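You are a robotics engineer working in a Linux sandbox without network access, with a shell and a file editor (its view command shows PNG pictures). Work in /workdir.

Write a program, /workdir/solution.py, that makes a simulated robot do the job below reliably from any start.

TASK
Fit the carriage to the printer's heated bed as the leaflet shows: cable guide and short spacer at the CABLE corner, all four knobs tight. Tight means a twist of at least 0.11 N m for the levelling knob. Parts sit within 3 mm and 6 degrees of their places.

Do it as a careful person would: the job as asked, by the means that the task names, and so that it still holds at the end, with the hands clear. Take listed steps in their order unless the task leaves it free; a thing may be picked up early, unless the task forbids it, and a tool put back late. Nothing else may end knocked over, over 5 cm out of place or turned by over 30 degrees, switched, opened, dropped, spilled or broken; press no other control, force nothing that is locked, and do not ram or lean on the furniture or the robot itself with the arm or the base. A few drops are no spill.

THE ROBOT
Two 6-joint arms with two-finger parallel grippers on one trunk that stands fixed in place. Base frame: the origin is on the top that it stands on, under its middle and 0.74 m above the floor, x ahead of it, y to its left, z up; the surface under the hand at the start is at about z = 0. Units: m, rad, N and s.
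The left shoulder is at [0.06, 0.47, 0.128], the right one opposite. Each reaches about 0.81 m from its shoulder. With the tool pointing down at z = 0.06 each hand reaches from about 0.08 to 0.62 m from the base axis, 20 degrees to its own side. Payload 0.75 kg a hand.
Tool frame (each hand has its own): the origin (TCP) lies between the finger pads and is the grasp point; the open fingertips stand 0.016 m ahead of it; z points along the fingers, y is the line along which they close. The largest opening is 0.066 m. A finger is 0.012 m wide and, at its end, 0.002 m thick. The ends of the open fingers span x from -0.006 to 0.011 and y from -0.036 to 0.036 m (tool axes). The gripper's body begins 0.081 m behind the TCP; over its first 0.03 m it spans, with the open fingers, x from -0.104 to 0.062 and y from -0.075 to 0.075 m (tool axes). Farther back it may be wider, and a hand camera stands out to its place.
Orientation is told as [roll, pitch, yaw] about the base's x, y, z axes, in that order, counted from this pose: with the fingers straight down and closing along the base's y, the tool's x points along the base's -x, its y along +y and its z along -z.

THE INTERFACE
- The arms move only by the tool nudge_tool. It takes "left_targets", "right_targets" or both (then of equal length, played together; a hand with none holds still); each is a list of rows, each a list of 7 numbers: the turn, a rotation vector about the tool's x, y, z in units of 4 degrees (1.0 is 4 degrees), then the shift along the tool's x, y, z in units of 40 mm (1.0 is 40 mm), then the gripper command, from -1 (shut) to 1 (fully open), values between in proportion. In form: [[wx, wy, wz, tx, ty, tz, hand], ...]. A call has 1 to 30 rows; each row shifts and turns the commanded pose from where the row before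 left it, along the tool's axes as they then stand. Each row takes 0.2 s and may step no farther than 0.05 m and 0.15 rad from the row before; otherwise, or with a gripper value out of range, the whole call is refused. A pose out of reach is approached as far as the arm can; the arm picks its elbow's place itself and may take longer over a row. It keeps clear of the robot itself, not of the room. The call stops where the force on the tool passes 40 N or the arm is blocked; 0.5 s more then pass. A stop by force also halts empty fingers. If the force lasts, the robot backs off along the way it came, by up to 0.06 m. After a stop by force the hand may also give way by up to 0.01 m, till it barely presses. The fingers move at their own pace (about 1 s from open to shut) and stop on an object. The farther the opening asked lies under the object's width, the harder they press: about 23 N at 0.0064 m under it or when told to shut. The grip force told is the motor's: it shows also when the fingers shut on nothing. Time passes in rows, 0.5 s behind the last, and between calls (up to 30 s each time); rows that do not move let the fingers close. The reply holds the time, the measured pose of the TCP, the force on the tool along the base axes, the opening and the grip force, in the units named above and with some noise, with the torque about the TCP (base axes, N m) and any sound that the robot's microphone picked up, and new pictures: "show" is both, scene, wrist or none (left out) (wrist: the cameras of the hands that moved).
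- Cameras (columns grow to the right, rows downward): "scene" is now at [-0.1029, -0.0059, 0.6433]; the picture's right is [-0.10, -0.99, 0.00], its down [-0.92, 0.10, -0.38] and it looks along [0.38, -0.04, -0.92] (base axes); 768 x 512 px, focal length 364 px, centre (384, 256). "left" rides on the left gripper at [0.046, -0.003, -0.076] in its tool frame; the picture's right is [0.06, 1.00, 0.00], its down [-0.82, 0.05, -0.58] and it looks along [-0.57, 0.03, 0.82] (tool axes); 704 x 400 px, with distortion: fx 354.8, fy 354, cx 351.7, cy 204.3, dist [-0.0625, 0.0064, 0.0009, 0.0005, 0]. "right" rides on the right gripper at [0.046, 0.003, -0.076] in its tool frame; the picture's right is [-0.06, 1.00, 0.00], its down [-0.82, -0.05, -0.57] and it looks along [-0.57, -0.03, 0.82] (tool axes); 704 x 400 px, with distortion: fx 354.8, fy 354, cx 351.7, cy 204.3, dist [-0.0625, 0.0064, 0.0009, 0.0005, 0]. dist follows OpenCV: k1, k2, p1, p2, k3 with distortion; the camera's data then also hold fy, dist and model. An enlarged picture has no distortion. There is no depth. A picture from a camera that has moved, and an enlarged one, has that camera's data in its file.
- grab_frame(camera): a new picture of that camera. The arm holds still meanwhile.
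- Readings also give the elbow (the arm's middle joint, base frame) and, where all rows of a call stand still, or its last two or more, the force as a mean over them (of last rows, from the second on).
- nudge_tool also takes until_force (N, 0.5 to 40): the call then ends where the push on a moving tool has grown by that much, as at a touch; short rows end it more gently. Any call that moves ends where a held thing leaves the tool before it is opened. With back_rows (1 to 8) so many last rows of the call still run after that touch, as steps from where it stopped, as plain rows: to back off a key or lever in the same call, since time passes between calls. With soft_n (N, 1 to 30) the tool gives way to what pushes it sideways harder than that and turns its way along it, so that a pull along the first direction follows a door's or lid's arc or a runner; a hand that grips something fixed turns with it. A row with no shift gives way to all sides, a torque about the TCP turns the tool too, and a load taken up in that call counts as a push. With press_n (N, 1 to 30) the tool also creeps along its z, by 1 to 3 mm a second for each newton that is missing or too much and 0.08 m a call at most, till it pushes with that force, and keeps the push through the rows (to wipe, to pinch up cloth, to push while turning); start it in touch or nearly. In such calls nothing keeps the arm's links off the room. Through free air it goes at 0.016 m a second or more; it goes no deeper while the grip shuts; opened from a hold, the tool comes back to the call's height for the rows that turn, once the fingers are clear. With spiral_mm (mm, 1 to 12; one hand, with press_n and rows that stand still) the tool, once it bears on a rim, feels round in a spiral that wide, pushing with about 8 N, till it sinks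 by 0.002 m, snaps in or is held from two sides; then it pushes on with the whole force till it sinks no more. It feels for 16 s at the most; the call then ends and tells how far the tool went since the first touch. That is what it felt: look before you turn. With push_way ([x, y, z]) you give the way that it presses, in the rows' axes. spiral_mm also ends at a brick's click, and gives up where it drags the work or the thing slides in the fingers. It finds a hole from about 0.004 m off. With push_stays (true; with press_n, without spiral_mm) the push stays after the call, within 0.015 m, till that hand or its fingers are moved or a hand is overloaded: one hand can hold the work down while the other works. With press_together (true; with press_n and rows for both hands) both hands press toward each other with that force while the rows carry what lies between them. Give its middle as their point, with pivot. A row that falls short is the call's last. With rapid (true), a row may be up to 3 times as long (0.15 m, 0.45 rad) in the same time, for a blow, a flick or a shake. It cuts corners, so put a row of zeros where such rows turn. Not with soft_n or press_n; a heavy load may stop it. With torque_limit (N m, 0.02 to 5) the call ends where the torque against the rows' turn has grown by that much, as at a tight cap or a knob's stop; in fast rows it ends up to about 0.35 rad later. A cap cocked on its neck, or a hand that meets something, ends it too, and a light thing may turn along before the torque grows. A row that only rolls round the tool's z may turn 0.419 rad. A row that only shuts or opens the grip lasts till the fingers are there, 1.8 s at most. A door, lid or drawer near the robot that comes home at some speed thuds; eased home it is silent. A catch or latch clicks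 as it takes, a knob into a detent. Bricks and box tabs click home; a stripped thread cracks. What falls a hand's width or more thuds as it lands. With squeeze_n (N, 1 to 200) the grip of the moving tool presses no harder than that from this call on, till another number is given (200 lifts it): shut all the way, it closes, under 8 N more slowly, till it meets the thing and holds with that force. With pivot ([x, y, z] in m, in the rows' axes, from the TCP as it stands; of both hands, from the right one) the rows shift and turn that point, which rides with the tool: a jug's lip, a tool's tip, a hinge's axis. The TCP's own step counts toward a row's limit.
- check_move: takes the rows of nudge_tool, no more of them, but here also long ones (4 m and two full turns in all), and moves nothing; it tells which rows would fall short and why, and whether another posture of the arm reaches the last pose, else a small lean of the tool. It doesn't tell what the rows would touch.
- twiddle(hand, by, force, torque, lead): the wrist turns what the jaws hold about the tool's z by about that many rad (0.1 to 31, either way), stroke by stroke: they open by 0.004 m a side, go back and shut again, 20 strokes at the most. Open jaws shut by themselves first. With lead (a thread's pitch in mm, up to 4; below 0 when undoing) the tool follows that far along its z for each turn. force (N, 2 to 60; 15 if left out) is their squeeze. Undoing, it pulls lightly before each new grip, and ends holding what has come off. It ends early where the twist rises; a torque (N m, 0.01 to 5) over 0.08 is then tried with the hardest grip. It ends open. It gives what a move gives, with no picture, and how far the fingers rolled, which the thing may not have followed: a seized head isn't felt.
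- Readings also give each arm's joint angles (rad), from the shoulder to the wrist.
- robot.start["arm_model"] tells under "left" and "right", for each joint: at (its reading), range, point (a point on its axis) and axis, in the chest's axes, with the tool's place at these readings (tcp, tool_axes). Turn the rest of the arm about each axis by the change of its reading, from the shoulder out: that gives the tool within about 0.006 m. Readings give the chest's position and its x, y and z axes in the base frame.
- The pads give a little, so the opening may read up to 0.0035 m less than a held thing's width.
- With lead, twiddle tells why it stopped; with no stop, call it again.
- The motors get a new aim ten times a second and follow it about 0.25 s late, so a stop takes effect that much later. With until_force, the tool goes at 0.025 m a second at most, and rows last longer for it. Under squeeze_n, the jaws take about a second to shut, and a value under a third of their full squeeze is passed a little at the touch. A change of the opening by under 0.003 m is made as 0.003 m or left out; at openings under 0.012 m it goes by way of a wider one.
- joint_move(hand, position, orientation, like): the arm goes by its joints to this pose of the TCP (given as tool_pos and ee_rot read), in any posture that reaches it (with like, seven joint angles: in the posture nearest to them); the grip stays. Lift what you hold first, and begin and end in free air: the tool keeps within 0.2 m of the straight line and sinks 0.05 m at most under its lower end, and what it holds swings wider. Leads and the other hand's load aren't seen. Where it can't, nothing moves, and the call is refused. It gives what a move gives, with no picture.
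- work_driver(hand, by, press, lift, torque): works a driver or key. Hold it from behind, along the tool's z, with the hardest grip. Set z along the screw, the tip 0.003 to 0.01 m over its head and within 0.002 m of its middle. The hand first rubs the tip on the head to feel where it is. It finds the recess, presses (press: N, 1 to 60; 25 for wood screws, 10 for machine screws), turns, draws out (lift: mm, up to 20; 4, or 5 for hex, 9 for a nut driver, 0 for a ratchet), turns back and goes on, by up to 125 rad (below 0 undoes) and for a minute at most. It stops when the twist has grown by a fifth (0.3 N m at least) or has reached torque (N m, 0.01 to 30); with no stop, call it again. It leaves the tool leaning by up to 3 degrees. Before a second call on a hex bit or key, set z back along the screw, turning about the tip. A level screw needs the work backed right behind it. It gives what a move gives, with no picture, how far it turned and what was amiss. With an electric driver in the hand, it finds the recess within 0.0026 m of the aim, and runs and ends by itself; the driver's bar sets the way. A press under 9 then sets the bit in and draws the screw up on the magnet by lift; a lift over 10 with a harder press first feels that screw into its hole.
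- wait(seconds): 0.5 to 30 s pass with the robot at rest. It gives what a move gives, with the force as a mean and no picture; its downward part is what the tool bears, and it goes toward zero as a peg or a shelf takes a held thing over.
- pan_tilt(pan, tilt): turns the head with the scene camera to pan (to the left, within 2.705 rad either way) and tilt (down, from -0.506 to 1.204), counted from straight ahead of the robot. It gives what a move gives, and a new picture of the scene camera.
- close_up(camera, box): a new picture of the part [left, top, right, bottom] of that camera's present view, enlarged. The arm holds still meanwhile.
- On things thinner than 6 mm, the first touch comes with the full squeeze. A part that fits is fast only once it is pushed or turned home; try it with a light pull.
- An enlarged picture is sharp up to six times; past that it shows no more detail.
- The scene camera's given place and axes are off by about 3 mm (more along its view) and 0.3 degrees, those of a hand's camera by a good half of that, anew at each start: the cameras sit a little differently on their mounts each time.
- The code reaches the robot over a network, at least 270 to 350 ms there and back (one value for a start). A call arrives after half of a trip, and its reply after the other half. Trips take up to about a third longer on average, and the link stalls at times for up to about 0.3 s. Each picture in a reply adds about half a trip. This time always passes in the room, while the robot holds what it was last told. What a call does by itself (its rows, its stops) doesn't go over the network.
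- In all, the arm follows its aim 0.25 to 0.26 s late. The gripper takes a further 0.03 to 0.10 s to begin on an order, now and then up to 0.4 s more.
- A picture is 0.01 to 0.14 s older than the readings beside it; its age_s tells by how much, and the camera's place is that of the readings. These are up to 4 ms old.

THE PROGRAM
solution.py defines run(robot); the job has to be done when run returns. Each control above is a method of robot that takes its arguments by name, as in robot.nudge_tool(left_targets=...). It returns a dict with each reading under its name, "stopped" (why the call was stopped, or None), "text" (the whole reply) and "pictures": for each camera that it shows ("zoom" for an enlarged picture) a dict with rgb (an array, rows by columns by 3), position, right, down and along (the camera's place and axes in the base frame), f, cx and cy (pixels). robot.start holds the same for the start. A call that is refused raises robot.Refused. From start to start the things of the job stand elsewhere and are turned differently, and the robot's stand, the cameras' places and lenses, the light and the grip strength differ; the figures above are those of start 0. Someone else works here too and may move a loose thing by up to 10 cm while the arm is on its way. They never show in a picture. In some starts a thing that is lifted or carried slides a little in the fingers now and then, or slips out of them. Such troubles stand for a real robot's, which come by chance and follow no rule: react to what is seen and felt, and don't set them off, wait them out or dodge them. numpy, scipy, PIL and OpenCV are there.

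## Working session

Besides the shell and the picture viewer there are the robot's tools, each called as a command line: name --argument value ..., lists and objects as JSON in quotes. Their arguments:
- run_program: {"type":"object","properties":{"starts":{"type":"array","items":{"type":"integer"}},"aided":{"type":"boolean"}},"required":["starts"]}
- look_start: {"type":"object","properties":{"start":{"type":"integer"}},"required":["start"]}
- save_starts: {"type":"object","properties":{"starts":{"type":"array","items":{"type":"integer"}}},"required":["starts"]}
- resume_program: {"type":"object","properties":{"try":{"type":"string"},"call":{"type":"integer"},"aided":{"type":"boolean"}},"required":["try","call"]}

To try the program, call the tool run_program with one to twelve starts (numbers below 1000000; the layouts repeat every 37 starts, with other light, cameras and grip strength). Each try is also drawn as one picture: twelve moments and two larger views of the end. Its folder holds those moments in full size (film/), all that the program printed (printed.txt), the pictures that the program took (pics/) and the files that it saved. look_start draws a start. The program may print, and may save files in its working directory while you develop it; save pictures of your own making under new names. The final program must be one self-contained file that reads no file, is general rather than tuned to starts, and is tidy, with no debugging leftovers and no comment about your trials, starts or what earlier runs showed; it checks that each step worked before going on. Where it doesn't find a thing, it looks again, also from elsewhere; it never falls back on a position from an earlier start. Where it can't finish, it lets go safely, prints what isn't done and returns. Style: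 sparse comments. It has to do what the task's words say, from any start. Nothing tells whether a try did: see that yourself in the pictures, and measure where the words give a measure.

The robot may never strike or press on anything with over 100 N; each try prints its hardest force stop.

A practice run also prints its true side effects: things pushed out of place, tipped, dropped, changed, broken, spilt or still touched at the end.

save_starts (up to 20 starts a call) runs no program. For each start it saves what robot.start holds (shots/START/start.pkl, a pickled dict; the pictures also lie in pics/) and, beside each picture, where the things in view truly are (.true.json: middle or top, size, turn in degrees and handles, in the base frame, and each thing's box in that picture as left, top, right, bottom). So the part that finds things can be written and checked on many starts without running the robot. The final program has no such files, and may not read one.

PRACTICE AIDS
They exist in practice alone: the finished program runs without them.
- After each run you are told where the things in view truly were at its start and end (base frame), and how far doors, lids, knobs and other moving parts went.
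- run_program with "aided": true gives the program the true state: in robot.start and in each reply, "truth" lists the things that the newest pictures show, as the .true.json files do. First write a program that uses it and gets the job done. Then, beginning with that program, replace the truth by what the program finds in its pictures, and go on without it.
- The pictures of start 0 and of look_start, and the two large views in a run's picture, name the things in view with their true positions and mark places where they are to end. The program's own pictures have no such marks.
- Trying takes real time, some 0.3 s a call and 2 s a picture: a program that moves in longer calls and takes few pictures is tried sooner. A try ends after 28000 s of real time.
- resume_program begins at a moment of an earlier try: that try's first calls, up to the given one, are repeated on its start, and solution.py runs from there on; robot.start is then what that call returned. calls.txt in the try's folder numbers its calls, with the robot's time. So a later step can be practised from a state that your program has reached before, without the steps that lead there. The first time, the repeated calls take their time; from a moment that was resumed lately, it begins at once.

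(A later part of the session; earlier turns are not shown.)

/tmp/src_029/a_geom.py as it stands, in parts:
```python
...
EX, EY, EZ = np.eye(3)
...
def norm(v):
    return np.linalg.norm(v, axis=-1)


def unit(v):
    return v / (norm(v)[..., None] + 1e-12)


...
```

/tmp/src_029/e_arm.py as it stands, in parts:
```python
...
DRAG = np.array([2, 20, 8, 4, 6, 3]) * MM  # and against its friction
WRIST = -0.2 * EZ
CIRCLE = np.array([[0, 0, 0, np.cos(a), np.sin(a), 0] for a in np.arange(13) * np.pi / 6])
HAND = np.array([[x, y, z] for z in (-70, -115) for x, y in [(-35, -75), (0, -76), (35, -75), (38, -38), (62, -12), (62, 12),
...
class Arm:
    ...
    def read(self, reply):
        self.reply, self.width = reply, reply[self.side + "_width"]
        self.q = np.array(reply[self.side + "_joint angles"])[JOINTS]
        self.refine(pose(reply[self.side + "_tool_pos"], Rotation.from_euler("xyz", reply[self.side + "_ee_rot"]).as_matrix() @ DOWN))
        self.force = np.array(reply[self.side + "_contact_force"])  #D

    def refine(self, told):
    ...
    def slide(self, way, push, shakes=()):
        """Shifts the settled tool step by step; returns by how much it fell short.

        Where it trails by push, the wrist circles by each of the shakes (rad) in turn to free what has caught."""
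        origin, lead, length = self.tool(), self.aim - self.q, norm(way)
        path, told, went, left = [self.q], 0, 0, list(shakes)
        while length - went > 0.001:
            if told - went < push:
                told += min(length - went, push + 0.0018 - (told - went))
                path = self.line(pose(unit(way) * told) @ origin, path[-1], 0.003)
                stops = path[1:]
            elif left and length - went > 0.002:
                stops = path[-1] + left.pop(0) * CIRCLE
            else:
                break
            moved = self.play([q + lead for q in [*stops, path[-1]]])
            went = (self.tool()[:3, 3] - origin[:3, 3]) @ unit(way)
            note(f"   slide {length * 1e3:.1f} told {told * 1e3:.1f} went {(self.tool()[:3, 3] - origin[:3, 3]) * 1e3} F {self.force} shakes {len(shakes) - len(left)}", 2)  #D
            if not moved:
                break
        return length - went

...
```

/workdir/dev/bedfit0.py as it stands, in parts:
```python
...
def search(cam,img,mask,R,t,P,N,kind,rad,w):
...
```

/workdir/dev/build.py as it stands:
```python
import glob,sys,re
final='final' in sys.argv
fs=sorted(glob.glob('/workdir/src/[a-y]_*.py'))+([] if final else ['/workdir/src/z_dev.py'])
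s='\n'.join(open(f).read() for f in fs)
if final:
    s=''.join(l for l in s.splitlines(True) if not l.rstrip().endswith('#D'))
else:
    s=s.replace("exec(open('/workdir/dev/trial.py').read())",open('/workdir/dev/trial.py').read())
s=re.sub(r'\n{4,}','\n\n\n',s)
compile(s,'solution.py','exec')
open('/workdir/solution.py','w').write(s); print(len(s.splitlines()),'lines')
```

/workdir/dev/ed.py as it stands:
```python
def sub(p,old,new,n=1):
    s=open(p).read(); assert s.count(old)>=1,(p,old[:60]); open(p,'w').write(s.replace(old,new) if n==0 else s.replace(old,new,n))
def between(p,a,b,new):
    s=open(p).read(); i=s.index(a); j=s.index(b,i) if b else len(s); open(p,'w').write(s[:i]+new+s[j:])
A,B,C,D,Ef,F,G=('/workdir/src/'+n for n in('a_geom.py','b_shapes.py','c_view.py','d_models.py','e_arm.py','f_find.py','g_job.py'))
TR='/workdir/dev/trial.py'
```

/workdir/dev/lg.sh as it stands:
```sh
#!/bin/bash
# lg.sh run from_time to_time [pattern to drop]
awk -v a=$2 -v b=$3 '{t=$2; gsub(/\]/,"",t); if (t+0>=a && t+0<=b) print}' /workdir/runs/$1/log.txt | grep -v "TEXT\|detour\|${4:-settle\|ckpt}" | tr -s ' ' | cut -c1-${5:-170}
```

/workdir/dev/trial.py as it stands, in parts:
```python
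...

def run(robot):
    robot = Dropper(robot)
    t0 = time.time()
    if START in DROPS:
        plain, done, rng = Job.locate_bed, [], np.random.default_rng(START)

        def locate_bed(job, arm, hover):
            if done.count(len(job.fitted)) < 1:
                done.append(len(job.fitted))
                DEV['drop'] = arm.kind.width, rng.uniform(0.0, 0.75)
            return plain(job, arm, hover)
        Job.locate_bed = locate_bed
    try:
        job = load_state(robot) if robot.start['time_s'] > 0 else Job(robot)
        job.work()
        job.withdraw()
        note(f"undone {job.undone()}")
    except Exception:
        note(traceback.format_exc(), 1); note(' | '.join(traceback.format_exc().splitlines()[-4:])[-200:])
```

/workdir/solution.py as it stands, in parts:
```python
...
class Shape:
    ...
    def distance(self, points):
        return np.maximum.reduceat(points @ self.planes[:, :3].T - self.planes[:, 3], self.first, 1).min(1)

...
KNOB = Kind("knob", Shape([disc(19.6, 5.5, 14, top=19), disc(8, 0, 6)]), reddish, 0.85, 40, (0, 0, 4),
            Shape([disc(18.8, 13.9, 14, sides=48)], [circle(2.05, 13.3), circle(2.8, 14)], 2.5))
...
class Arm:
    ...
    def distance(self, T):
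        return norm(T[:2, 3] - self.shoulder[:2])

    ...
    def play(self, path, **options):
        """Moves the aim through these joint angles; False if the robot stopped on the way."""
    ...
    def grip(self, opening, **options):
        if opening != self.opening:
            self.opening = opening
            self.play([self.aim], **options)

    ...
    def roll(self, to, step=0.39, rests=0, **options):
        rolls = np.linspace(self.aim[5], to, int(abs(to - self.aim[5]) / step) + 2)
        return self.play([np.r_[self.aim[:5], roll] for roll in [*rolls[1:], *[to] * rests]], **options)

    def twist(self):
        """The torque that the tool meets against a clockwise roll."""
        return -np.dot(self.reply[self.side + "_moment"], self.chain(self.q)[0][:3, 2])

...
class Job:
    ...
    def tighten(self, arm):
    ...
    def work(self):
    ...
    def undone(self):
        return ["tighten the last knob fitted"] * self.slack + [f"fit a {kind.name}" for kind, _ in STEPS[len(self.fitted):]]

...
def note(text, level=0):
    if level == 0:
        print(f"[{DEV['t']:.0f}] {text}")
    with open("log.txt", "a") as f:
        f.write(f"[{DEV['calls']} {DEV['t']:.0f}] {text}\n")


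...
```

```bash
cd /workdir && sh dev/lg.sh 032_start245 1425 1500 'ckpt' 190 | head -50; cat dev/trial_tight.py | head -60
```

```text
[731 1425] snug q6 -1.447 lead 47 twist 0.352 idle 0 F [ 1.7 -4.4 2. ]
[731 1425] rolled to -1.45 turned 38.5 twist 0.352 w 0.0376 F [ 1.7 -4.4 2. ]
[738 1436] spot knob 0.99 [172.53 297.45 10.85] tilt 28.6 moved [-3.04 -0.96 0.99]
[738 1436] knob by left cost 4.98 lean 0.00 direct False
[741 1443] settle 0 miss [-1.32 -1.47 2.43] spin [-0.62 -0.12 0.08] dq [-9.69 9.95 2.19 -1.23 -6.66 -8.33] trim [ 1.42 -10.09 4.21 -1.68 -1.68 1.11] sg [ 1. 1. 1. 1. -1. 1.]
[742 1446] settle 1 miss [-0.36 -0.88 -0.25] spin [-0.2 -0. 0.04] dq [-2.13 -1.97 0.46 1.79 2.75 -6. ] trim [-6.33 -2.12 5.97 -2.66 -7.01 -5.56] sg [ 1. 1. 1. 1. -1. 1.]
[743 1446] spot knob 0.88 [173.94 296.76 9.57] tilt 29.1 moved [ 1.37 -0.69 -1.3 ]
[743 1446] pick miss [-0.29 1.02 17.75]
[744 1448] slide 17.7 told 5.8 went [ 1.72 -0.71 -5.33] F [-1.8 -1.9 7.1] shakes 0
[745 1449] slide 17.7 told 11.3 went [ 4.75 0.39 -9.92] F [-0.7 -1.7 6. ] shakes 0
[746 1451] slide 17.7 told 16.8 went [ 5.69 -0.21 -12.39] F [-10.6 1.9 24.9] shakes 0
[747 1452] STOPPED stopped in row 2 (left hand): the force on the tool passed its limit at 50 N (the readings are from after the stop); the commanded pose is now the measured one :: lead [-1
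[748 1453] slide 17.7 told 19.4 went [ 5.89 -0.96 -11.39] F [-1.1 -2.4 -7. ] shakes 0
[749 1455] gripped 0.038 held [ 3.8 0. 21.98] tilt 0.0
[751 1457] sight held 0.85 moved [-0.37 -0.14 0.31] [ 0.78 0.43 -0.05] width 0.038
[751 1457] rest 0.34 of 9 [-0.07 0. 0. ]
[753 1465] settle 0 miss [ 2.88 3.03 -4.77] spin [ 0.47 0.23 -0.01] dq [ 7.89 -5.1 -7.54 -0.37 3.48 8.19] trim [-7.28 -3.01 6.17 -1.85 -5.77 -8.25] sg [ 1. 1. 1. 1. -1. 1.]
[754 1465] sight held 0.83 moved [ 0.16 -0.05 -0.03] [ 0.16 -0.08 -0.05] width 0.038
[755 1465] sight bed 1 1 [0.89 0.78 0.92 0.13 0.69] moved [-2.35 -2.42 0.35] [-0.12 -0.02 -0.2 ]
[757 1470] settle 0 miss [1.61 0.33 0.25] spin [ 0.08 -0.09 0.13] dq [ 2.4 -1.34 3.21 2.18 -2.47 -0.77] trim [-0.97 -7.09 0.14 -2.15 -2.98 -1.7 ] sg [ 1. 1. 1. 1. -1. 1.]
[758 1472] STOPPED stopped in row 3 (left hand): the held thing left the tool; the commanded pose is now the measured one :: lead [ 3.77 -4.51 -3.67 0.36 -5.09 3.8 ]
[759 1473] slide 10.2 told 3.8 went [-1.01 1. -3.51] F [-3.8 7.4 -2.2] shakes 0
[765 1490] spot knob 1.01 [267.91 38.54 6.18] tilt 0.5 moved [1.76 0.59 1.92]
[765 1490] knob by right cost 0.08 lean 0.00 direct True
[768 1496] settle 0 miss [ 2.98 -2.33 -0.6 ] spin [-0.61 -0.13 -0.31] dq [ 4.19 -4.8 6.9 6.23 -11.01 -2.28] trim [-4.69 -2.86 -6.38 -5.84 9.13 -1.58] sg [ 1. 1. 1. 1. -1. 1.]
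[769 1499] settle 1 miss [ 0.11 -0.17 -3.01] spin [-0.4 0.09 0.2 ] dq [-0.14 -9.19 6.99 1.17 -4.81 3.22] trim [-1.33 -6.7 -0.86 -0.86 0.32 -3.41] sg [ 1. 1. 1. 1. -1. 1.]
def tighten_trial(job):
    try:
        tighten_exp(job)
    finally:
        for arm in job.arms:
            if 'sync' in arm.__dict__:
                del arm.sync
                arm.grip(0.05, squeeze_n=200)
                arm.shift(EZ * 0.03, 0.004)
                arm.sync()


def tighten_exp(job):
    kind, seat = job.fitted[-1]
    T = job.bed @ seat
    arm = min(job.arms, key=lambda arm: arm.distance(T))
    variant = (START + len(job.fitted)) % 4
    held = next(grips(KNOB, [0]))
    q = arm.solve(T @ inv(held))
    first, last = arm.stroke(q)
    cw = np.sign(last - first)
    T = T @ pose(axes=turn(EZ * (heading(arm.tool(np.r_[q[:5], first]) @ held) - heading(T))))
    note(f"tighten {arm.side} variant {variant} stroke {first:.1f} {last:.1f}", 1)
    T = job.embrace(arm, KNOB, T, held, 0.008)
    real_sync, arm.sync = arm.sync, lambda: setattr(arm, 'aim', arm.q.copy())

    def show(tag):
        r = arm.reply
        tau = np.dot(r[arm.side + '_moment'], arm.chain(arm.q)[0][:3, 2])
        note(f"    {tag} tips {at(inv(job.bed) @ arm.tool(), EZ * TIP) * 1e3 - seat[:3, 3] * [1e3, 1e3, 0]} q6 {arm.q[5] * cw:.3f} lead {(arm.aim - arm.q)[5] * cw * 1e3:.0f} tau {tau:.3f} F {r[arm.side + '_contact_force']} w {arm.width} g {r[arm.side + '_grip_force']}", 1)
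        return (arm.aim - arm.q)[5] * cw

    def see(tag):
        job.sight_bed(arm)
        T2 = job.spot(arm, KNOB, T, 0.003)
        b = (inv(job.bed) @ T2)[:3, 3]
        truth = DEV['last'].get('truth') or []
        truth = [{k: v for k, v in t.items() if k not in ('name', 'size', 'box', 'foot_top_z')} for t in (truth['things'] if isinstance(truth, dict) else truth) if 'knob' in t['name'] and norm(np.array(t['centre'][:2]) - T2[:2, 3]) < 0.02]
        note(f"    {tag} knob z {b[2] * 1e3:.2f} in tool {(at(inv(arm.tool()) @ T2, KNOB.grip) - at(held, KNOB.grip)) * 1e3} bed yaw {np.degrees(heading(job.bed)):.2f} truth {str(truth)[:260]}", 1)
        return T2, b[2]

    def roll(to, step=None, **kw):
        n = int(abs(to - arm.aim[5]) / step) + 1 if step else 1
        return arm.play([np.r_[arm.aim[:5], a] for a in np.linspace(arm.aim[5], to, n + 1)[1:]], **kw)

    def creep(step, limit, count):
        for k in range(count):
            if (last - arm.aim[5]) * cw < step:
                arm.grip(0.05); roll(first); arm.grip(0)
            roll(arm.aim[5] + cw * step)
            if show('creep') > limit:
                return True

    squeeze = [200, 5, 10, 200][variant]
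    done, extra = False, 0
    for k in range(26):
        T, z = see(f'stroke {k}')
        job.fitted[-1] = kind, above(seat, z - seat[2, 3])
        miss = at(inv(arm.tool()) @ T, KNOB.grip) - at(held, KNOB.grip)
        if miss[2] > 0.003 or miss[2] < -0.001:
```

```bash
cd /workdir && cat > /tmp/s1.py <<'E'
import re,glob,numpy as np
rows=[];big=[]
for f in sorted(glob.glob('/workdir/runs/0(2|3)*/log.txt'.replace('0(2|3)','0[23]'))):
    run=f.split('/')[-2]
    if run[:3] not in('024','025','028','032'): continue
    L=open(f).read().splitlines(); cur=[]
    for i,l in enumerate(L+['']):
        m=re.search(r'slide ([\d.]+) told ([\d.]+) went \[(.*?)\] F \[(.*?)\] shakes (\d)',l)
        if m: cur.append((float(m[1]),float(m[2]),np.array(m[3].split(),float),np.array(m[4].split(),float),int(m[5]),l.split(']')[0]))
        elif cur and 'STOPPED' not in l:
            kind='entry' if 'entry' in l else 'grip' if 'gripped' in l else 'other'
            fz=[c[3][2] for c in cur]; short=cur[-1][0]-np.linalg.norm(cur[-1][2])
            rows.append((kind,max(fz),short)); 
            if max(fz)>17: big.append((run,cur[0][5],kind,np.round(fz).astype(int).tolist(),[round(c[1]-np.linalg.norm(c[2]),1) for c in cur],round(short,1)))
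            cur=[]
for k in('entry','grip','other'):
    a=np.array([r[1] for r in rows if r[0]==k]); print(k,len(a),np.percentile(a,[50,90,99,100]))
print(len(big))
for b in big[:40]: print(str(b).replace('np.float64',''))
E
python3 /tmp/s1.py | cut -c1-200
```

```text
entry 471 [ 8.7  13.9  16.91 19.5 ]
grip 623 [ 6.    7.3  19.34 34.6 ]
other 627 [ 5.1   12.    14.574 15.5  ]
12
('024_start46', '[539 1050', 'entry', [5, 11, 18, 6], [(-0.0), (2.2), (3.5), (-1.8)], (-0.1))
('025_start39', '[219 401', 'entry', [6, 6, 18, 3, 6, 5, 5, 6, 5, 6], [(-0.4), (-0.2), (3.5), (-2.2), (0.2), (-0.3), (-0.3), (0.7), (-0.2), (0.2)], (0.4))
('025_start45', '[176 332', 'grip', [6, 5, 12, 20], [(1.6), (0.6), (2.1), (5.5)], (3.4))
('025_start58', '[723 1484', 'grip', [6, 7, 28, -8], [(0.7), (-0.4), (2.7), (6.5)], (3.6))
('025_start86', '[534 1046', 'grip', [7, 6, 26, -7], [(-0.3), (-0.2), (2.4), (5.6)], (3.2))
('025_start86', '[553 1077', 'entry', [6, 6, 14, 19, 20], [(-0.7), (-0.6), (0.7), (1.9), (3.0)], (1.0))
('028_start27', '[235 447', 'entry', [6, 8, 19, 3, 7, 7, 6, 7, 4], [(-1.1), (-0.1), (3.6), (-2.8), (0.3), (-0.2), (-0.4), (-0.4), (-1.2)], (-0.1))
('028_start29', '[720 1455', 'grip', [7, 8, 7, 27, 35], [(0.4), (0.5), (0.7), (2.7), (4.6)], (1.8))
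('028_start35', '[132 246', 'entry', [6, 5, 17, 2, 6, 6, 6, 6, 6, 5], [(0.3), (-0.1), (2.9), (-2.3), (-0.0), (0.1), (0.2), (0.0), (-1.4), (-0.4)], (0.9))
('028_start36', '[89 176', 'grip', [6, 6, 10, 22], [(-0.3), (0.3), (1.4), (4.9)], (3.5))
('028_start60', '[595 1176', 'grip', [7, 6, 11, 32], [(-0.1), (0.7), (0.8), (4.0)], (3.0))
('032_start245', '[744 1448', 'grip', [7, 6, 25, -7], [(0.2), (0.3), (3.2), (6.5)], (4.8))
```

```bash
cd /workdir && cat > /tmp/e7.py <<'E'
exec(open('/workdir/dev/ed.py').read())
sub(Ef,'''        self.force = np.array(reply[self.side + "_contact_force"])  #D
''','''        self.force = np.array(reply[self.side + "_contact_force"])
''')
sub(Ef,'''            if told - went < push:
''','''            if told - went < (push if self.force @ unit(way) > -FIRM else push / 2):
''')
sub(Ef,'''WRIST = -0.2 * EZ
''','''FIRM = 21  # N as read, more than the joints' friction ever shows
WRIST = -0.2 * EZ
''')
E
python3 /tmp/e7.py; sed -i "s/FIRM = 21  # N as read, more than the joints' friction ever shows/FIRM = 21  # N; a push that stands out from the joints' friction/" src/e_arm.py; grep -n FIRM src/e_arm.py; cat dev/knobstats.py | head -30; grep -rn "recheck\|retight" dev/*.py src/*.py | head
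```

```text
11:FIRM = 21  # N; a push that stands out from the joints' friction
256:            if told - went < (push if self.force @ unit(way) > -FIRM else push / 2):
exec(open('/workdir/dev/lib.py').read())
import re,collections
rows=[]
for run in sorted(os.listdir('/workdir/runs')):
    if not run.startswith(tuple(sys.argv[1].split(','))): continue
    try: pics,fits=loadrun(run)
    except Exception: continue
    side=None; n=0; agreed=None
    for l in open(f'/workdir/runs/{run}/log.txt'):
        m=re.search(r'knob by (left|right)',l)
        if m: side=m[1][0].upper(); n=0
        m=re.search(r'sight bed 1 1 \[(.*?)\]',l)
        if m: agreed=np.array(m[1].split(),float)
        m=re.match(r'\[(\d+) (\d+)\]\s+entry knob short (\S+) at \[(.*?)\]',l)
        if m and float(m[3])<9:
            call=int(m[1]); n+=1
            b=[f for f in fits if f[0]<call and f[1]=='bed'][-1]; h=[f for f in fits if f[0]<call and f[1]=='held'][-1]
            B=b[2]@b[4]; K=h[2]@h[5][1]; k=np.argmin([norm(at(B,s)[:2]-K[:2,3]) for s in SCREWS])
            fwd=unit(h[2][:3,2]*[1,1,0]); inward=unit((B[:3,3]-at(B,SCREWS[k]))*[1,1,0])
            ang=np.degrees(np.arctan2(np.cross(fwd,inward)[2],fwd@inward))
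            o=K[:3,:3]@np.r_[np.array(m[4].split(),float)[:2],0]
            sh=np.array([.06,.47 if side=='L' else -.47]); 
            rows.append((run,side,k,n,ang,float(m[3]),o@fwd,o@np.cross(EZ,fwd),norm(K[:2,3]-sh),agreed))
pickle.dump(rows,open('/tmp/rows.pkl','wb'))
G=collections.defaultdict(list)
for r in rows: G[r[1],r[2],int(round(abs(r[4])/90))*90].append(r)
for key in sorted(G):
    g=G[key]; ok=[r for r in g if r[5]<2.5]; first=[r for r in g if r[3]==1]
    e=np.array([r[6:8] for r in ok]) if ok else np.zeros((1,2))
    print(key,'n',len(g),'first ok',sum(r[5]<2.5 for r in first),'/',len(first),'err fwd,left',e.mean(0).round(2),e.std(0).round(2),'d',np.round([min(r[8] for r in g),max(r[8] for r in g)],2),np.mean([r[9] for r in g],0).round(2))
```

```bash
cd /workdir && cp dev/trial_main.py dev/trial.py && cat > /tmp/e8.py <<'E'
exec(open('/workdir/dev/ed.py').read())
sub(TR,'''        job.work()
''','''        job.work()
        if not job.undone():
            recheck(job)
''')
sub(TR,'''def run(robot):''','''def recheck(job):
    def turn_knob(arm, T, held, first, last):
        arm.roll(first, rests=3)
        arm.grip(0)
        arm.play([arm.aim] * 3)
        q0, out = arm.q[5], []
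        for _ in range(7):
            arm.roll(arm.aim[5] + 0.04 * arm.clockwise, rests=3)
            out.append(f"{(arm.q[5] - q0) * arm.clockwise:.3f}:{arm.twist():.2f}")
            if arm.twist() > 0.22:
                break
        note("RECHECK " + arm.side + " " + " ".join(out), 1)
        arm.grip(KNOB.width + 0.012)
        return True
    job.turn_knob, job.turned = turn_knob, 100
    for _ in range(4):
        job.fitted.append(job.fitted.pop(6))
        try:
            job.tighten(min(job.arms, key=lambda arm: job.distance(arm, job.fitted[-1][1][:3, 3])))
        except Trouble as e:
            note(f"RECHECK trouble {e}", 1)


def run(robot):''')
E
python3 /tmp/e8.py; mkdir -p /tmp/ckpt_032 && mv ckpt/* /tmp/ckpt_032/; python3 dev/build.py; python3 -c "import ast;ast.parse(open('/workdir/solution.py').read())"
```

```text
1861 lines
```

run_program --starts '[297,300,302,303,304,305,306,308,309,311,312,313]'

```text
start 297: the program ran to its end; ended at 1921 s after 961 calls; force stops 0; side effects: none; picture: runs/033_start297/film.png
truly, at the start (base frame, m): heated bed middle [0.305, 0.029, 0.019], turned -85.0 degrees; cable guide middle [0.378, 0.375, 0.014], turned 75.0 degrees; short spacer middle [0.277, 0.366, 0.015], turned -90.0 degrees; long spacer middle [0.277, 0.314, 0.017], turned -90.0 degrees; long spacer middle [0.259, 0.279, 0.017], turned 6.0 degrees; long spacer middle [0.277, 0.21, 0.017], turned -90.0 degrees; bed carriage middle [0.235, -0.251, 0.018], turned -113.0 degrees; levelling knob middle [0.064, 0.321, 0.007], turned 134.0 degrees; levelling knob middle [0.206, 0.326, 0.015], turned 83.0 degrees; levelling knob middle [0.114, 0.227, 0.007], turned -72.0 degrees; levelling knob middle [0.337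, 0.286, 0.015], turned 71.0 degrees; model kit box middle [0.57, -0.43, 0.035], turned -96.0 degrees; spacer board middle [0.277, 0.291, 0.006], turned -90.0 degrees; carriage board middle [0.281, -0.229, 0.004], turned -85.0 degrees
truly, at the end (base frame, m): heated bed middle [0.295, 0.031, 0.019], turned -86.0 degrees; cable guide middle [0.381, 0.112, 0.01], turned -86.0 degrees; short spacer middle [0.365, 0.111, 0.015], turned 122.0 degrees; long spacer middle [0.375, -0.039, 0.013], turned -17.0 degrees; bed carriage middle [0.295, 0.032, 0.032], turned -86.0 degrees; levelling knob middle [0.215, 0.1, 0.033], turned -46.0 degrees; levelling knob middle [0.365, 0.111, 0.033], turned -52.0 degrees; levelling knob middle [0.376, -0.039, 0.033], turned 105.0 degrees; levelling knob middle [0.226, -0.05, 0.033], turned -63.0 degrees; spacer board middle [0.277, 0.291, 0.006], turned -90.0 degrees; carriage board middle [0.281, -0.229, 0.004], turned -85.0 degrees; model kit box middle [0.57, -0.43, 0.035], turned -96.0 degrees
[515] Looking again: the carriage is not in the fingers.
[1195] Looking again: the knob is not in the fingers.
[1921] undone []

start 300: the program ran to its end; ended at 1973 s after 964 calls; force stops 0; side effects: none; picture: runs/033_start300/film.png
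truly, at the start (base frame, m): heated bed middle [0.325, -0.08, 0.019], turned -90.0 degrees; cable guide middle [0.379, 0.274, 0.016], turned -35.0 degrees; short spacer middle [0.33, 0.24, 0.015], turned -90.0 degrees; long spacer middle [0.33, 0.188, 0.017], turned -90.0 degrees; long spacer middle [0.299, 0.166, 0.017], turned -10.0 degrees; long spacer middle [0.306, 0.044, 0.009], turned 79.0 degrees; bed carriage middle [0.267, -0.334, 0.018], turned 177.0 degrees; levelling knob middle [0.103, 0.227, 0.007], turned -90.0 degrees; levelling knob middle [0.22, 0.184, 0.009], turned 123.0 degrees; levelling knob middle [0.236, 0.097, 0.015], turned -11.0 degrees; levelling knob middle [0.392, 0.12, 0.015], turned -90.0 degrees; spacer board middle [0.33, 0.165, 0.006], turned -90.0 degrees; leaflet middle [0.611, -0.099, 0.133], turned -90.0 degrees; carriage board middle [0.337, -0.367, 0.004], turned -100.0 degrees
truly, at the end (base frame, m): heated bed middle [0.297, -0.064, 0.019], turned -91.0 degrees; cable guide middle [0.389, 0.01, 0.01], turned -92.0 degrees; long spacer middle [0.371, -0.14, 0.013], turned 21.0 degrees; bed carriage middle [0.296, -0.064, 0.032], turned 89.0 degrees; levelling knob middle [0.371, -0.14, 0.033], turned -58.0 degrees; levelling knob middle [0.223, 0.012, 0.033], turned 36.0 degrees; levelling knob middle [0.373, 0.01, 0.033], turned -143.0 degrees; levelling knob middle [0.221, -0.138, 0.033], turned 179.0 degrees; carriage board middle [0.337, -0.367, 0.004], turned -100.0 degrees; spacer board middle [0.329, 0.164, 0.006], turned -90.0 degrees; model kit box middle [0.62, -0.53, 0.035], turned -96.0 degrees
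[216] Looking again: the short spacer does not keep still.
[1973] undone []

start 302: the program ran to its end; ended at 1753 s after 895 calls; force stops 0; side effects: none; picture: runs/033_start302/film.png
truly, at the start (base frame, m): heated bed middle [0.284, -0.047, 0.019], turned -92.0 degrees; cable guide middle [0.352, 0.306, 0.016], turned 5.0 degrees; short spacer middle [0.302, 0.315, 0.015], turned 77.0 degrees; long spacer middle [0.274, 0.247, 0.017], turned -89.0 degrees; long spacer middle [0.253, 0.184, 0.017], turned -89.0 degrees; long spacer middle [0.287, 0.122, 0.017], turned -160.0 degrees; bed carriage middle [0.294, -0.294, 0.018], turned -104.0 degrees; levelling knob middle [0.207, 0.297, 0.015], turned -89.0 degrees; levelling knob middle [0.116, 0.217, 0.007], turned 8.0 degrees; levelling knob middle [0.224, 0.121, 0.015], turned -136.0 degrees; levelling knob middle [0.337, 0.18, 0.015], turned -89.0 degrees; spacer board middle [0.274, 0.224, 0.006], turned -89.0 degrees; leaflet middle [0.566, 0.005, 0.133], turned -92.0 degrees; carriage board middle [0.256, -0.296, 0.004], turned -98.0 degrees
truly, at the end (base frame, m): heated bed middle [0.276, -0.046, 0.019], turned -93.0 degrees; cable guide middle [0.37, 0.024, 0.01], turned -93.0 degrees; long spacer middle [0.347, -0.125, 0.013], turned -49.0 degrees; bed carriage middle [0.275, -0.047, 0.032], turned -93.0 degrees; levelling knob middle [0.205, 0.032, 0.033], turned -124.0 degrees; levelling knob middle [0.348, -0.125, 0.033], turned 37.0 degrees; levelling knob middle [0.355, 0.025, 0.033], turned 93.0 degrees; levelling knob middle [0.198, -0.118, 0.033], turned 153.0 degrees; carriage board middle [0.256, -0.296, 0.004], turned -98.0 degrees; spacer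 board middle [0.274, 0.224, 0.006], turned -89.0 degrees; model kit box middle [0.57, -0.48, 0.035], turned -96.0 degrees
[1753] undone []

start 303: the program ran to its end; ended at 1958 s after 941 calls; force stops 0; side effects: none; picture: runs/033_start303/film.png
truly, at the start (base frame, m): heated bed middle [0.277, -0.035, 0.019], turned -89.0 degrees; cable guide middle [0.373, 0.347, 0.011], turned -140.0 degrees; short spacer middle [0.23, 0.303, 0.015], turned 147.0 degrees; long spacer middle [0.28, 0.238, 0.017], turned -90.0 degrees; long spacer middle [0.28, 0.186, 0.017], turned -90.0 degrees; long spacer middle [0.306, 0.096, 0.009], turned 45.0 degrees; bed carriage middle [0.267, -0.312, 0.018], turned -20.0 degrees; levelling knob middle [0.123, 0.298, 0.007], turned -136.0 degrees; levelling knob middle [0.215, 0.215, 0.015], turned -90.0 degrees; levelling knob middle [0.166, 0.131, 0.008], turned -70.0 degrees; levelling knob middle [0.342, 0.17, 0.015], turned -90.0 degrees; leaflet middle [0.556, 0.022, 0.133], turned -90.0 degrees; spacer board middle [0.28, 0.215, 0.006], turned -90.0 degrees; carriage board middle [0.28, -0.304, 0.004], turned -85.0 degrees
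truly, at the end (base frame, m): heated bed middle [0.267, -0.035, 0.019], turned -90.0 degrees; cable guide middle [0.358, 0.04, 0.01], turned -89.0 degrees; bed carriage middle [0.266, -0.034, 0.032], turned -90.0 degrees; levelling knob middle [0.342, -0.11, 0.033], turned -149.0 degrees; levelling knob middle [0.342, 0.04, 0.033], turned 139.0 degrees; levelling knob middle [0.192, 0.04, 0.033], turned 25.0 degrees; levelling knob middle [0.192, -0.11, 0.033], turned 158.0 degrees; carriage board middle [0.28, -0.304, 0.004], turned -85.0 degrees; spacer board middle [0.28, 0.215, 0.006], turned -90.0 degrees; model kit box middle [0.57, -0.48, 0.035], turned -96.0 degrees
[1958] undone []

start 304: the program ran to its end; ended at 1769 s after 882 calls; force stops 0; side effects: none; picture: runs/033_start304/film.png
truly, at the start (base frame, m): heated bed middle [0.231, 0.005, 0.019], turned -93.0 degrees; cable guide middle [0.303, 0.352, 0.018], turned -154.0 degrees; short spacer middle [0.23, 0.34, 0.015], turned -90.0 degrees; long spacer middle [0.276, 0.279, 0.017], turned 129.0 degrees; long spacer middle [0.211, 0.228, 0.017], turned -145.0 degrees; long spacer middle [0.253, 0.142, 0.009], turned -71.0 degrees; bed carriage middle [0.194, -0.277, 0.018], turned -20.0 degrees; levelling knob middle [0.165, 0.34, 0.015], turned -90.0 degrees; levelling knob middle [0.122, 0.277, 0.012], turned 26.0 degrees; levelling knob middle [0.165, 0.19, 0.015], turned -90.0 degrees; levelling knob middle [0.292, 0.22, 0.015], turned -90.0 degrees; leaflet middle [0.495, -0.032, 0.133], turned -85.0 degrees; carriage board middle [0.229, -0.254, 0.004], turned -107.0 degrees; spacer board middle [0.23, 0.265, 0.006], turned -90.0 degrees
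truly, at the end (base frame, m): heated bed middle [0.221, 0.005, 0.019], turned -93.0 degrees; long spacer middle [0.292, -0.073, 0.013], turned -124.0 degrees; bed carriage middle [0.221, 0.006, 0.032], turned -93.0 degrees; levelling knob middle [0.15, 0.084, 0.033], turned -173.0 degrees; levelling knob middle [0.292, -0.073, 0.033], turned 116.0 degrees; levelling knob middle [0.142, -0.066, 0.033], turned 151.0 degrees; levelling knob middle [0.3, 0.076, 0.033], turned 119.0 degrees; spacer board middle [0.23, 0.265, 0.006], turned -90.0 degrees; carriage board middle [0.229, -0.254, 0.004], turned -107.0 degrees; model kit box middle [0.52, -0.43, 0.035], turned -96.0 degrees
[71] Looking again: the cable guide is not where it was seen.
[1769] undone []

start 305: the program ran to its end; ended at 1827 s after 908 calls; force stops 0; side effects: none; picture: runs/033_start305/film.png
truly, at the start (base frame, m): heated bed middle [0.308, -0.026, 0.019], turned -88.0 degrees; cable guide middle [0.378, 0.28, 0.016], turned 138.0 degrees; short spacer middle [0.28, 0.29, 0.015], turned -90.0 degrees; long spacer middle [0.28, 0.238, 0.017], turned -90.0 degrees; long spacer middle [0.28, 0.203, 0.017], turned 108.0 degrees; long spacer middle [0.248, 0.164, 0.017], turned -178.0 degrees; bed carriage middle [0.311, -0.334, 0.018], turned 17.0 degrees; levelling knob middle [0.097, 0.25, 0.007], turned -173.0 degrees; levelling knob middle [0.167, 0.218, 0.008], turned 66.0 degrees; levelling knob middle [0.091, 0.151, 0.007], turned 22.0 degrees; levelling knob middle [0.342, 0.17, 0.015], turned -90.0 degrees; spacer board middle [0.28, 0.215, 0.006], turned -90.0 degrees; leaflet middle [0.56, 0.027, 0.133], turned -86.0 degrees; carriage board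 middle [0.259, -0.308, 0.004], turned -79.0 degrees
truly, at the end (base frame, m): heated bed middle [0.296, -0.023, 0.019], turned -87.0 degrees; cable guide middle [0.383, 0.056, 0.01], turned -87.0 degrees; long spacer middle [0.373, -0.094, 0.013], turned 172.0 degrees; bed carriage middle [0.295, -0.022, 0.032], turned -87.0 degrees; levelling knob middle [0.217, 0.049, 0.033], turned 174.0 degrees; levelling knob middle [0.224, -0.101, 0.033], turned -130.0 degrees; levelling knob middle [0.374, -0.094, 0.033], turned 174.0 degrees; levelling knob middle [0.367, 0.056, 0.033], turned 135.0 degrees; carriage board middle [0.259, -0.308, 0.004], turned -79.0 degrees; spacer board middle [0.28, 0.216, 0.006], turned -90.0 degrees; model kit box middle [0.57, -0.48, 0.035], turned -96.0 degrees
[465] Looking again: the long spacer is not where it was seen.
[1827] undone []

start 306: the program ran to its end; ended at 1822 s after 919 calls; force stops 0; side effects: none; picture: runs/033_start306/film.png
truly, at the start (base frame, m): heated bed middle [0.309, -0.084, 0.019], turned 1.0 degrees; cable guide middle [0.394, 0.235, 0.018], turned -90.0 degrees; short spacer middle [0.33, 0.24, 0.015], turned -90.0 degrees; long spacer middle [0.33, 0.188, 0.017], turned -90.0 degrees; long spacer middle [0.33, 0.136, 0.017], turned -90.0 degrees; long spacer middle [0.356, 0.058, 0.017], turned -72.0 degrees; bed carriage middle [0.304, -0.367, 0.018], turned 9.0 degrees; levelling knob middle [0.24, 0.247, 0.015], turned 44.0 degrees; levelling knob middle [0.111, 0.168, 0.007], turned -94.0 degrees; levelling knob middle [0.238, 0.091, 0.015], turned 45.0 degrees; levelling knob middle [0.428, 0.145, 0.015], turned 120.0 degrees; spacer board middle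 [0.33, 0.165, 0.006], turned -90.0 degrees; carriage board middle [0.338, -0.331, 0.004], turned -103.0 degrees; leaflet middle [0.613, -0.093, 0.133], turned -94.0 degrees
truly, at the end (base frame, m): heated bed middle [0.303, -0.09, 0.019], turned 0.0 degrees; cable guide middle [0.227, 0.001, 0.01], turned 1.0 degrees; long spacer middle [0.378, -0.164, 0.013], turned -11.0 degrees; bed carriage middle [0.302, -0.09, 0.032], turned 0.0 degrees; levelling knob middle [0.228, -0.165, 0.033], turned -27.0 degrees; levelling knob middle [0.377, -0.014, 0.033], turned -124.0 degrees; levelling knob middle [0.227, -0.015, 0.033], turned 11.0 degrees; levelling knob middle [0.378, -0.164, 0.033], turned -52.0 degrees; carriage board middle [0.338, -0.331, 0.004], turned -103.0 degrees; spacer board middle [0.33, 0.165, 0.006], turned -90.0 degrees; model kit box middle [0.62, -0.53, 0.035], turned -96.0 degrees
[1822] undone []

start 308: the program ran to its end; ended at 1834 s after 896 calls; force stops 0; side effects: none; picture: runs/033_start308/film.png
truly, at the start (base frame, m): heated bed middle [0.222, 0.016, 0.019], turned -84.0 degrees; cable guide middle [0.294, 0.335, 0.018], turned -90.0 degrees; short spacer middle [0.234, 0.323, 0.015], turned -97.0 degrees; long spacer middle [0.23, 0.288, 0.017], turned -90.0 degrees; long spacer middle [0.23, 0.25, 0.017], turned -118.0 degrees; long spacer middle [0.23, 0.184, 0.017], turned -90.0 degrees; bed carriage middle [0.215, -0.251, 0.018], turned -49.0 degrees; levelling knob middle [-0.007, 0.223, 0.007], turned 115.0 degrees; levelling knob middle [0.1, 0.271, 0.007], turned 77.0 degrees; levelling knob middle [0.172, 0.17, 0.015], turned 54.0 degrees; levelling knob middle [0.292, 0.22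, 0.015], turned -90.0 degrees; model kit box middle [0.52, -0.43, 0.035], turned -96.0 degrees; spacer board middle [0.23, 0.265, 0.006], turned -90.0 degrees; carriage board middle [0.219, -0.21, 0.004], turned -91.0 degrees; leaflet middle [0.484, -0.07, 0.133], turned -91.0 degrees
truly, at the end (base frame, m): heated bed middle [0.215, 0.016, 0.019], turned -85.0 degrees; long spacer middle [0.296, -0.053, 0.013], turned -55.0 degrees; bed carriage middle [0.214, 0.016, 0.032], turned -85.0 degrees; levelling knob middle [0.296, -0.052, 0.033], turned 106.0 degrees; levelling knob middle [0.134, 0.084, 0.033], turned 75.0 degrees; levelling knob middle [0.283, 0.097, 0.033], turned -70.0 degrees; levelling knob middle [0.146, -0.065, 0.033], turned 139.0 degrees; spacer board middle [0.23, 0.265, 0.006], turned -90.0 degrees; model kit box middle [0.52, -0.43, 0.035], turned -96.0 degrees; carriage board middle [0.219, -0.21, 0.004], turned -91.0 degrees
[1337] Looking again: the knob is not where it was seen.
[1833] undone []

start 309: the program ran to its end; ended at 1750 s after 868 calls; force stops 0; side effects: none; picture: runs/033_start309/film.png
truly, at the start (base frame, m): heated bed middle [0.226, 0.023, 0.019], turned -90.0 degrees; cable guide middle [0.284, 0.317, 0.018], turned 116.0 degrees; short spacer middle [0.208, 0.358, 0.015], turned -152.0 degrees; long spacer middle [0.23, 0.288, 0.017], turned -90.0 degrees; long spacer middle [0.23, 0.236, 0.017], turned -90.0 degrees; long spacer middle [0.231, 0.156, 0.017], turned 140.0 degrees; bed carriage middle [0.246, -0.196, 0.018], turned 95.0 degrees; levelling knob middle [-0.001, 0.315, 0.007], turned 100.0 degrees; levelling knob middle [0.165, 0.265, 0.015], turned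 -90.0 degrees; levelling knob middle [0.032, 0.18, 0.007], turned 110.0 degrees; levelling knob middle [0.292, 0.22, 0.015], turned -90.0 degrees; model kit box middle [0.52, -0.43, 0.035], turned -96.0 degrees; spacer board middle [0.23, 0.265, 0.006], turned -90.0 degrees; carriage board middle [0.224, -0.206, 0.004], turned -94.0 degrees; leaflet middle [0.475, 0.013, 0.133], turned -96.0 degrees
truly, at the end (base frame, m): heated bed middle [0.216, 0.025, 0.019], turned -90.0 degrees; long spacer middle [0.29, -0.05, 0.013], turned 179.0 degrees; bed carriage middle [0.216, 0.026, 0.032], turned 90.0 degrees; levelling knob middle [0.142, 0.101, 0.033], turned 93.0 degrees; levelling knob middle [0.292, 0.099, 0.033], turned 141.0 degrees; levelling knob middle [0.291, -0.051, 0.033], turned 96.0 degrees; levelling knob middle [0.141, -0.049, 0.033], turned 139.0 degrees; spacer board middle [0.23, 0.265, 0.006], turned -90.0 degrees; model kit box middle [0.52, -0.43, 0.035], turned -96.0 degrees; carriage board middle [0.224, -0.206, 0.004], turned -94.0 degrees
[1750] undone []

start 311: the program ran to its end; ended at 1823 s after 889 calls; force stops 0; side effects: none; picture: runs/033_start311/film.png
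truly, at the start (base frame, m): heated bed middle [0.216, 0.001, 0.019], turned -87.0 degrees; cable guide middle [0.323, 0.316, 0.016], turned 36.0 degrees; short spacer middle [0.26, 0.354, 0.015], turned 76.0 degrees; long spacer middle [0.26, 0.303, 0.017], turned -134.0 degrees; long spacer middle [0.208, 0.272, 0.017], turned 43.0 degrees; long spacer middle [0.218, 0.16, 0.017], turned -130.0 degrees; bed carriage middle [0.194, -0.263, 0.018], turned 16.0 degrees; levelling knob middle [0.16, 0.329, 0.015], turned 1.0 degrees; levelling knob middle [-0.004, 0.262, 0.007], turned -19.0 degrees; levelling knob middle [0.148, 0.241, 0.015], turned -174.0 degrees; levelling knob middle [0.292, 0.22, 0.015], turned -90.0 degrees; leaflet middle [0.49, 0.071, 0.133], turned -82.0 degrees; spacer board middle [0.23, 0.265, 0.006], turned -90.0 degrees; carriage board middle [0.21, -0.241, 0.004], turned -79.0 degrees
truly, at the end (base frame, m): heated bed middle [0.206, 0.0, 0.019], turned -88.0 degrees; long spacer middle [0.283, -0.072, 0.013], turned -92.0 degrees; bed carriage middle [0.205, 0.0, 0.032], turned -88.0 degrees; levelling knob middle [0.278, 0.077, 0.033], turned -137.0 degrees; levelling knob middle [0.283, -0.073, 0.033], turned 15.0 degrees; levelling knob middle [0.134, -0.078, 0.033], turned 73.0 degrees; levelling knob middle [0.128, 0.072, 0.033], turned -161.0 degrees; spacer board middle [0.23, 0.265, 0.006], turned -90.0 degrees; carriage board middle [0.21, -0.241, 0.004], turned -79.0 degrees; model kit box middle [0.52, -0.43, 0.035], turned -96.0 degrees
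[380] Looking again: the left arm does not reach there.
[1823] undone []

start 312: the program ran to its end; ended at 1983 s after 1002 calls; force stops 0; side effects: none; picture: runs/033_start312/film.png
truly, at the start (base frame, m): heated bed middle [0.275, -0.03, 0.019], turned -90.0 degrees; cable guide middle [0.38, 0.252, 0.015], turned 134.0 degrees; short spacer middle [0.255, 0.302, 0.015], turned 70.0 degrees; long spacer middle [0.281, 0.217, 0.017], turned 15.0 degrees; long spacer middle [0.296, 0.186, 0.017], turned 179.0 degrees; long spacer middle [0.271, 0.095, 0.009], turned 175.0 degrees; bed carriage middle [0.283, -0.242, 0.018], turned -173.0 degrees; levelling knob middle [0.066, 0.22, 0.007], turned 19.0 degrees; levelling knob middle [0.089, 0.146, 0.007], turned 165.0 degrees; levelling knob middle [0.215, 0.14, 0.015], turned -90.0 degrees; levelling knob middle [0.342, 0.17, 0.015], turned -90.0 degrees; leaflet middle [0.5, -0.104, 0.133], turned -91.0 degrees; spacer board middle [0.28, 0.215, 0.006], turned -90.0 degrees; carriage board middle [0.28, -0.265, 0.004], turned -90.0 degrees
truly, at the end (base frame, m): heated bed middle [0.26, -0.03, 0.019], turned -94.0 degrees; cable guide middle [0.356, 0.038, 0.01], turned -95.0 degrees; long spacer middle [0.329, -0.11, 0.013], turned -32.0 degrees; bed carriage middle [0.26, -0.029, 0.032], turned 86.0 degrees; levelling knob middle [0.329, -0.11, 0.033], turned 21.0 degrees; levelling knob middle [0.191, 0.05, 0.033], turned 141.0 degrees; levelling knob middle [0.18, -0.099, 0.033], turned 173.0 degrees; levelling knob middle [0.34, 0.04, 0.033], turned 120.0 degrees; carriage board middle [0.28, -0.265, 0.004], turned -90.0 degrees; spacer board middle [0.278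, 0.212, 0.006], turned -90.0 degrees; model kit box middle [0.57, -0.48, 0.035], turned -96.0 degrees
[882] Looking again: the knob is not where it was seen.
[1983] undone []

start 313: the program ran to its end; ended at 1877 s after 927 calls; force stops 0; side effects: none; picture: runs/033_start313/film.png
truly, at the start (base frame, m): heated bed middle [0.22, -0.023, 0.019], turned -85.0 degrees; cable guide middle [0.303, 0.267, 0.018], turned 127.0 degrees; short spacer middle [0.269, 0.318, 0.015], turned -57.0 degrees; long spacer middle [0.23, 0.238, 0.017], turned -90.0 degrees; long spacer middle [0.236, 0.194, 0.017], turned 110.0 degrees; long spacer middle [0.205, 0.113, 0.017], turned -87.0 degrees; bed carriage middle [0.194, -0.294, 0.018], turned 135.0 degrees; levelling knob middle [0.165, 0.29, 0.015], turned -90.0 degrees; levelling knob middle [0.036, 0.211, 0.007], turned 11.0 degrees; levelling knob middle [0.021, 0.13, 0.007], turned -86.0 degrees; levelling knob middle [0.292, 0.17, 0.015], turned -90.0 degrees; leaflet middle [0.512, -0.109, 0.133], turned -91.0 degrees; spacer board middle [0.23, 0.215, 0.006], turned -90.0 degrees; carriage board middle [0.224, -0.269, 0.004], turned -82.0 degrees
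truly, at the end (base frame, m): heated bed middle [0.211, -0.021, 0.019], turned -86.0 degrees; cable guide middle [0.296, 0.06, 0.01], turned -86.0 degrees; long spacer middle [0.291, -0.091, 0.013], turned 148.0 degrees; bed carriage middle [0.211, -0.021, 0.032], turned 94.0 degrees; levelling knob middle [0.141, -0.101, 0.033], turned -172.0 degrees; levelling knob middle [0.131, 0.048, 0.033], turned 21.0 degrees; levelling knob middle [0.291, -0.091, 0.033], turned 156.0 degrees; levelling knob middle [0.281, 0.059, 0.033], turned 134.0 degrees; carriage board middle [0.224, -0.269, 0.004], turned -82.0 degrees; model kit box middle [0.52, -0.48, 0.035], turned -96.0 degrees; spacer board middle [0.23, 0.215, 0.006], turned -90.0 degrees
[848] Looking again: the knob is not in the fingers.
[1876] undone []
```

```bash
cd /workdir && for d in runs/033_*; do echo "$(basename $d)"; grep -h RECHECK $d/log.txt | sed 's/.*RECHECK/  /' | cut -c1-130; done; sh dev/lg.sh 033_start311 355 400 'ckpt' 170 | head -30
```

```text
033_start297
   left 0.032:0.21 0.064:0.33
   right 0.029:0.14 0.080:0.10 0.116:0.14 0.145:0.20 0.179:0.33
   left 0.025:0.18 0.069:0.19 0.106:0.20 0.146:0.20 0.181:0.24
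   right 0.025:0.14 0.063:0.20 0.097:0.30
033_start300
   left 0.015:0.33
   right 0.022:0.21 0.062:0.22 0.094:0.35
   left 0.033:0.17 0.063:0.14 0.103:0.17 0.142:0.17 0.178:0.21 0.222:0.28
   right 0.024:0.23
033_start302
   left 0.016:0.21 0.056:0.32
   right 0.023:0.15 0.068:0.10 0.107:0.22 0.137:0.31
   left 0.028:0.20 0.061:0.25
   right 0.022:0.26
033_start303
   left 0.018:0.30
   right 0.030:0.04 0.058:0.20 0.091:0.32
   left 0.019:0.31
   right 0.022:0.23
033_start304
   left 0.037:0.13 0.060:0.19 0.100:0.26
   right 0.012:0.28
   left 0.036:0.17 0.076:0.11 0.109:0.23
   right 0.011:0.35
033_start305
   left 0.022:0.30
   right 0.016:0.37
   left 0.026:0.19 0.063:0.21 0.102:0.27
   right 0.020:0.25
033_start306
   right 0.011:0.28
   right 0.036:0.04 0.059:0.21 0.095:0.24
   right 0.010:0.23
   right 0.019:0.26
033_start308
   left 0.021:0.34
   right 0.022:0.26
   left 0.016:0.29
   right 0.018:0.23
033_start309
   left 0.045:0.05 0.074:0.15 0.109:0.13 0.148:0.21 0.179:0.35
   right 0.024:0.13 0.063:0.16 0.100:0.22
   left 0.024:0.17 0.062:0.19 0.103:0.22 0.140:0.26
   right 0.021:0.22 0.059:0.22
033_start311
   left 0.011:0.43
   right 0.027:0.14 0.059:0.22 0.098:0.28
   left 0.025:0.28
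   right 0.015:0.32
033_start312
   left 0.029:0.19 0.068:0.21 0.099:0.24
   right 0.008:0.39
   left 0.020:0.21 0.063:0.23
   right 0.022:0.14 0.062:0.19 0.102:0.19 0.132:0.35
033_start313
   left 0.015:0.31
   right 0.017:0.24
   left 0.017:0.29
   right 0.019:0.35
[186 356] settle 0 miss [ 1.09 -1.82 1.42] spin [-0.58 -0.42 -0.04] dq [-0.11 5.18 0.2 -4. 6.62 3.07] trim [-3.31 -5.72 5.15 0.7 -5.26 -4.15] sg [ 1. 1. 1. 1. -1. 1.]
[187 359] settle 1 miss [ 0.09 -1.48 0.03] spin [-0.17 0.06 0.2 ] dq [-1.69 -2.26 2.64 -3.75 0.8 -2.87] trim [-3.36 -3.39 5.24 -1.1 -2.28 -2.77] sg [ 1. 1. 1. 1. -1. 1.]
[188 362] settle 2 miss [ 0.13 -0.44 -0.24] spin [-0.01 -0.03 0.2 ] dq [-1.07 -1.43 0.56 0.14 1.38 -4.65] trim [-4.13 -4.4 6.43 -2.79 -1.92 -4.06] sg [ 1. 1. 1. 1. -1. 1.
[189 362] spot long spacer 0.88 [260.07 305.32 8.58] tilt 0.1 moved [ 0.17 -0.18 -0.12]
[189 362] pick miss [ 0.15 0.23 19.42]
[190 364] slide 19.4 told 5.8 went [-0.58 0.25 -4.71] F [1.6 0. 6.3] shakes 0
[191 365] slide 19.4 told 10.5 went [-0.46 -0.12 -9.41] F [ 0.3 -1. 6.4] shakes 0
[192 366] slide 19.4 told 15.2 went [ -0.15 -0.61 -14.71] F [ 0.9 -1.7 6.5] shakes 0
[193 368] slide 19.4 told 19.9 went [ 0.18 -0.68 -19.01] F [ 0.8 -1.6 6.6] shakes 0
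[194 369] gripped 0.0132 held [ 3.46 0. 15.73] tilt 0.2
[196 372] sight held 0.66 moved [-0.12 0.19 0.8 ] [ 0.09 -0.05 0. ] width 0.0132
[198 380] settle 0 miss [ 4.17 0.91 -6.02] spin [ 0.92 -0.08 -0.08] dq [ 6.14 -21.24 20.18 3.57 -14.62 7.91] trim [-4.61 -5.05 6.68 -2.73 -1.3 -6.15] sg [ 1. 1. 1. 1. -1.
[199 380] sight held 0.73 moved [0.83 4.77 6.13] [-19.43 -0.66 -5.71] width 0.0143
[200 380] sight bed 1 1 [0.77 0.82 0.8 0. 0. ] moved [ 1.49 -1.39 -0.79] [ 0.03 -0.17 -0.23]
[200 380] TROUBLE the left arm does not reach there
[206 394] bed [ 0.21 0.01 0. 0. 0. -1.52] [0.97 0.94 0.99 0.03 0. ]
[207 394] carriage at [ 0.19 -0.26 0.02] 1.02
[209 394] knob at [0.29 0.22 0.02] 0.52
[209 394] long spacer at [0.21 0.28 0.02] 0.86
[209 394] knob at [0.15 0.25 0.02] 1.07
[209 394] knob at [0.16 0.34 0.02] 1.07
[209 394] knob at [0.29 0.23 0.02] 1.07
[209 394] rest 0.41 of 9 [-0.04 0. 0. ]
```

```bash
cd /workdir && grep -l "creep" runs/*/log.txt | head; f=$(grep -l "creep" runs/*/log.txt | head -1); sed -n 60,100p dev/trial_tight.py; grep "creep\|truth\|variant" $f | sed 's/tips \[[^]]*\]//; s/in tool \[[^]]*\]//' | tr -s ' ' | cut -c1-190 | tail -75
```

```text
        if miss[2] > 0.003 or miss[2] < -0.001:
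            arm.slide(arm.tool()[:3, 2] * (miss[2] - 0.001), 0.002)
        arm.grip(0, squeeze_n=squeeze)
        if squeeze < 20:
            arm.play([arm.aim] * 4)
        show('shut')
        if variant == 0:
            if not roll(last, torque_limit=0.1):
                show('stop'); roll(arm.aim[5] - cw * 0.8); show('backed')
                done = creep(0.06, 0.04, 40)
        elif variant == 1:
            roll(last)
            extra += z < 0.0258
            done = extra > 3
        elif variant == 2:
            done = not roll(last, 0.15 if z < 0.027 else None, torque_limit=0.15)
        elif z > 0.0268:
            roll(last)
        else:
            done = creep(0.25, 0.03, int(abs(last - first) / 0.25) - 1)
        show('end')
        arm.grip(0.05, squeeze_n=200)
        if done:
            break
        roll(first)
    see('done')
    arm.grip(0); creep(0.02, 0.03, 12); arm.grip(0.05)
    see('probed')
    job.slack = False


def run(robot):
    robot = Spy(robot)
    t0 = time.time()
    try:
        if robot.start['time_s'] > 0:
            job = load_state(robot)
        else:
            job = Job(robot)
            job.prepare()
        job.work()
```

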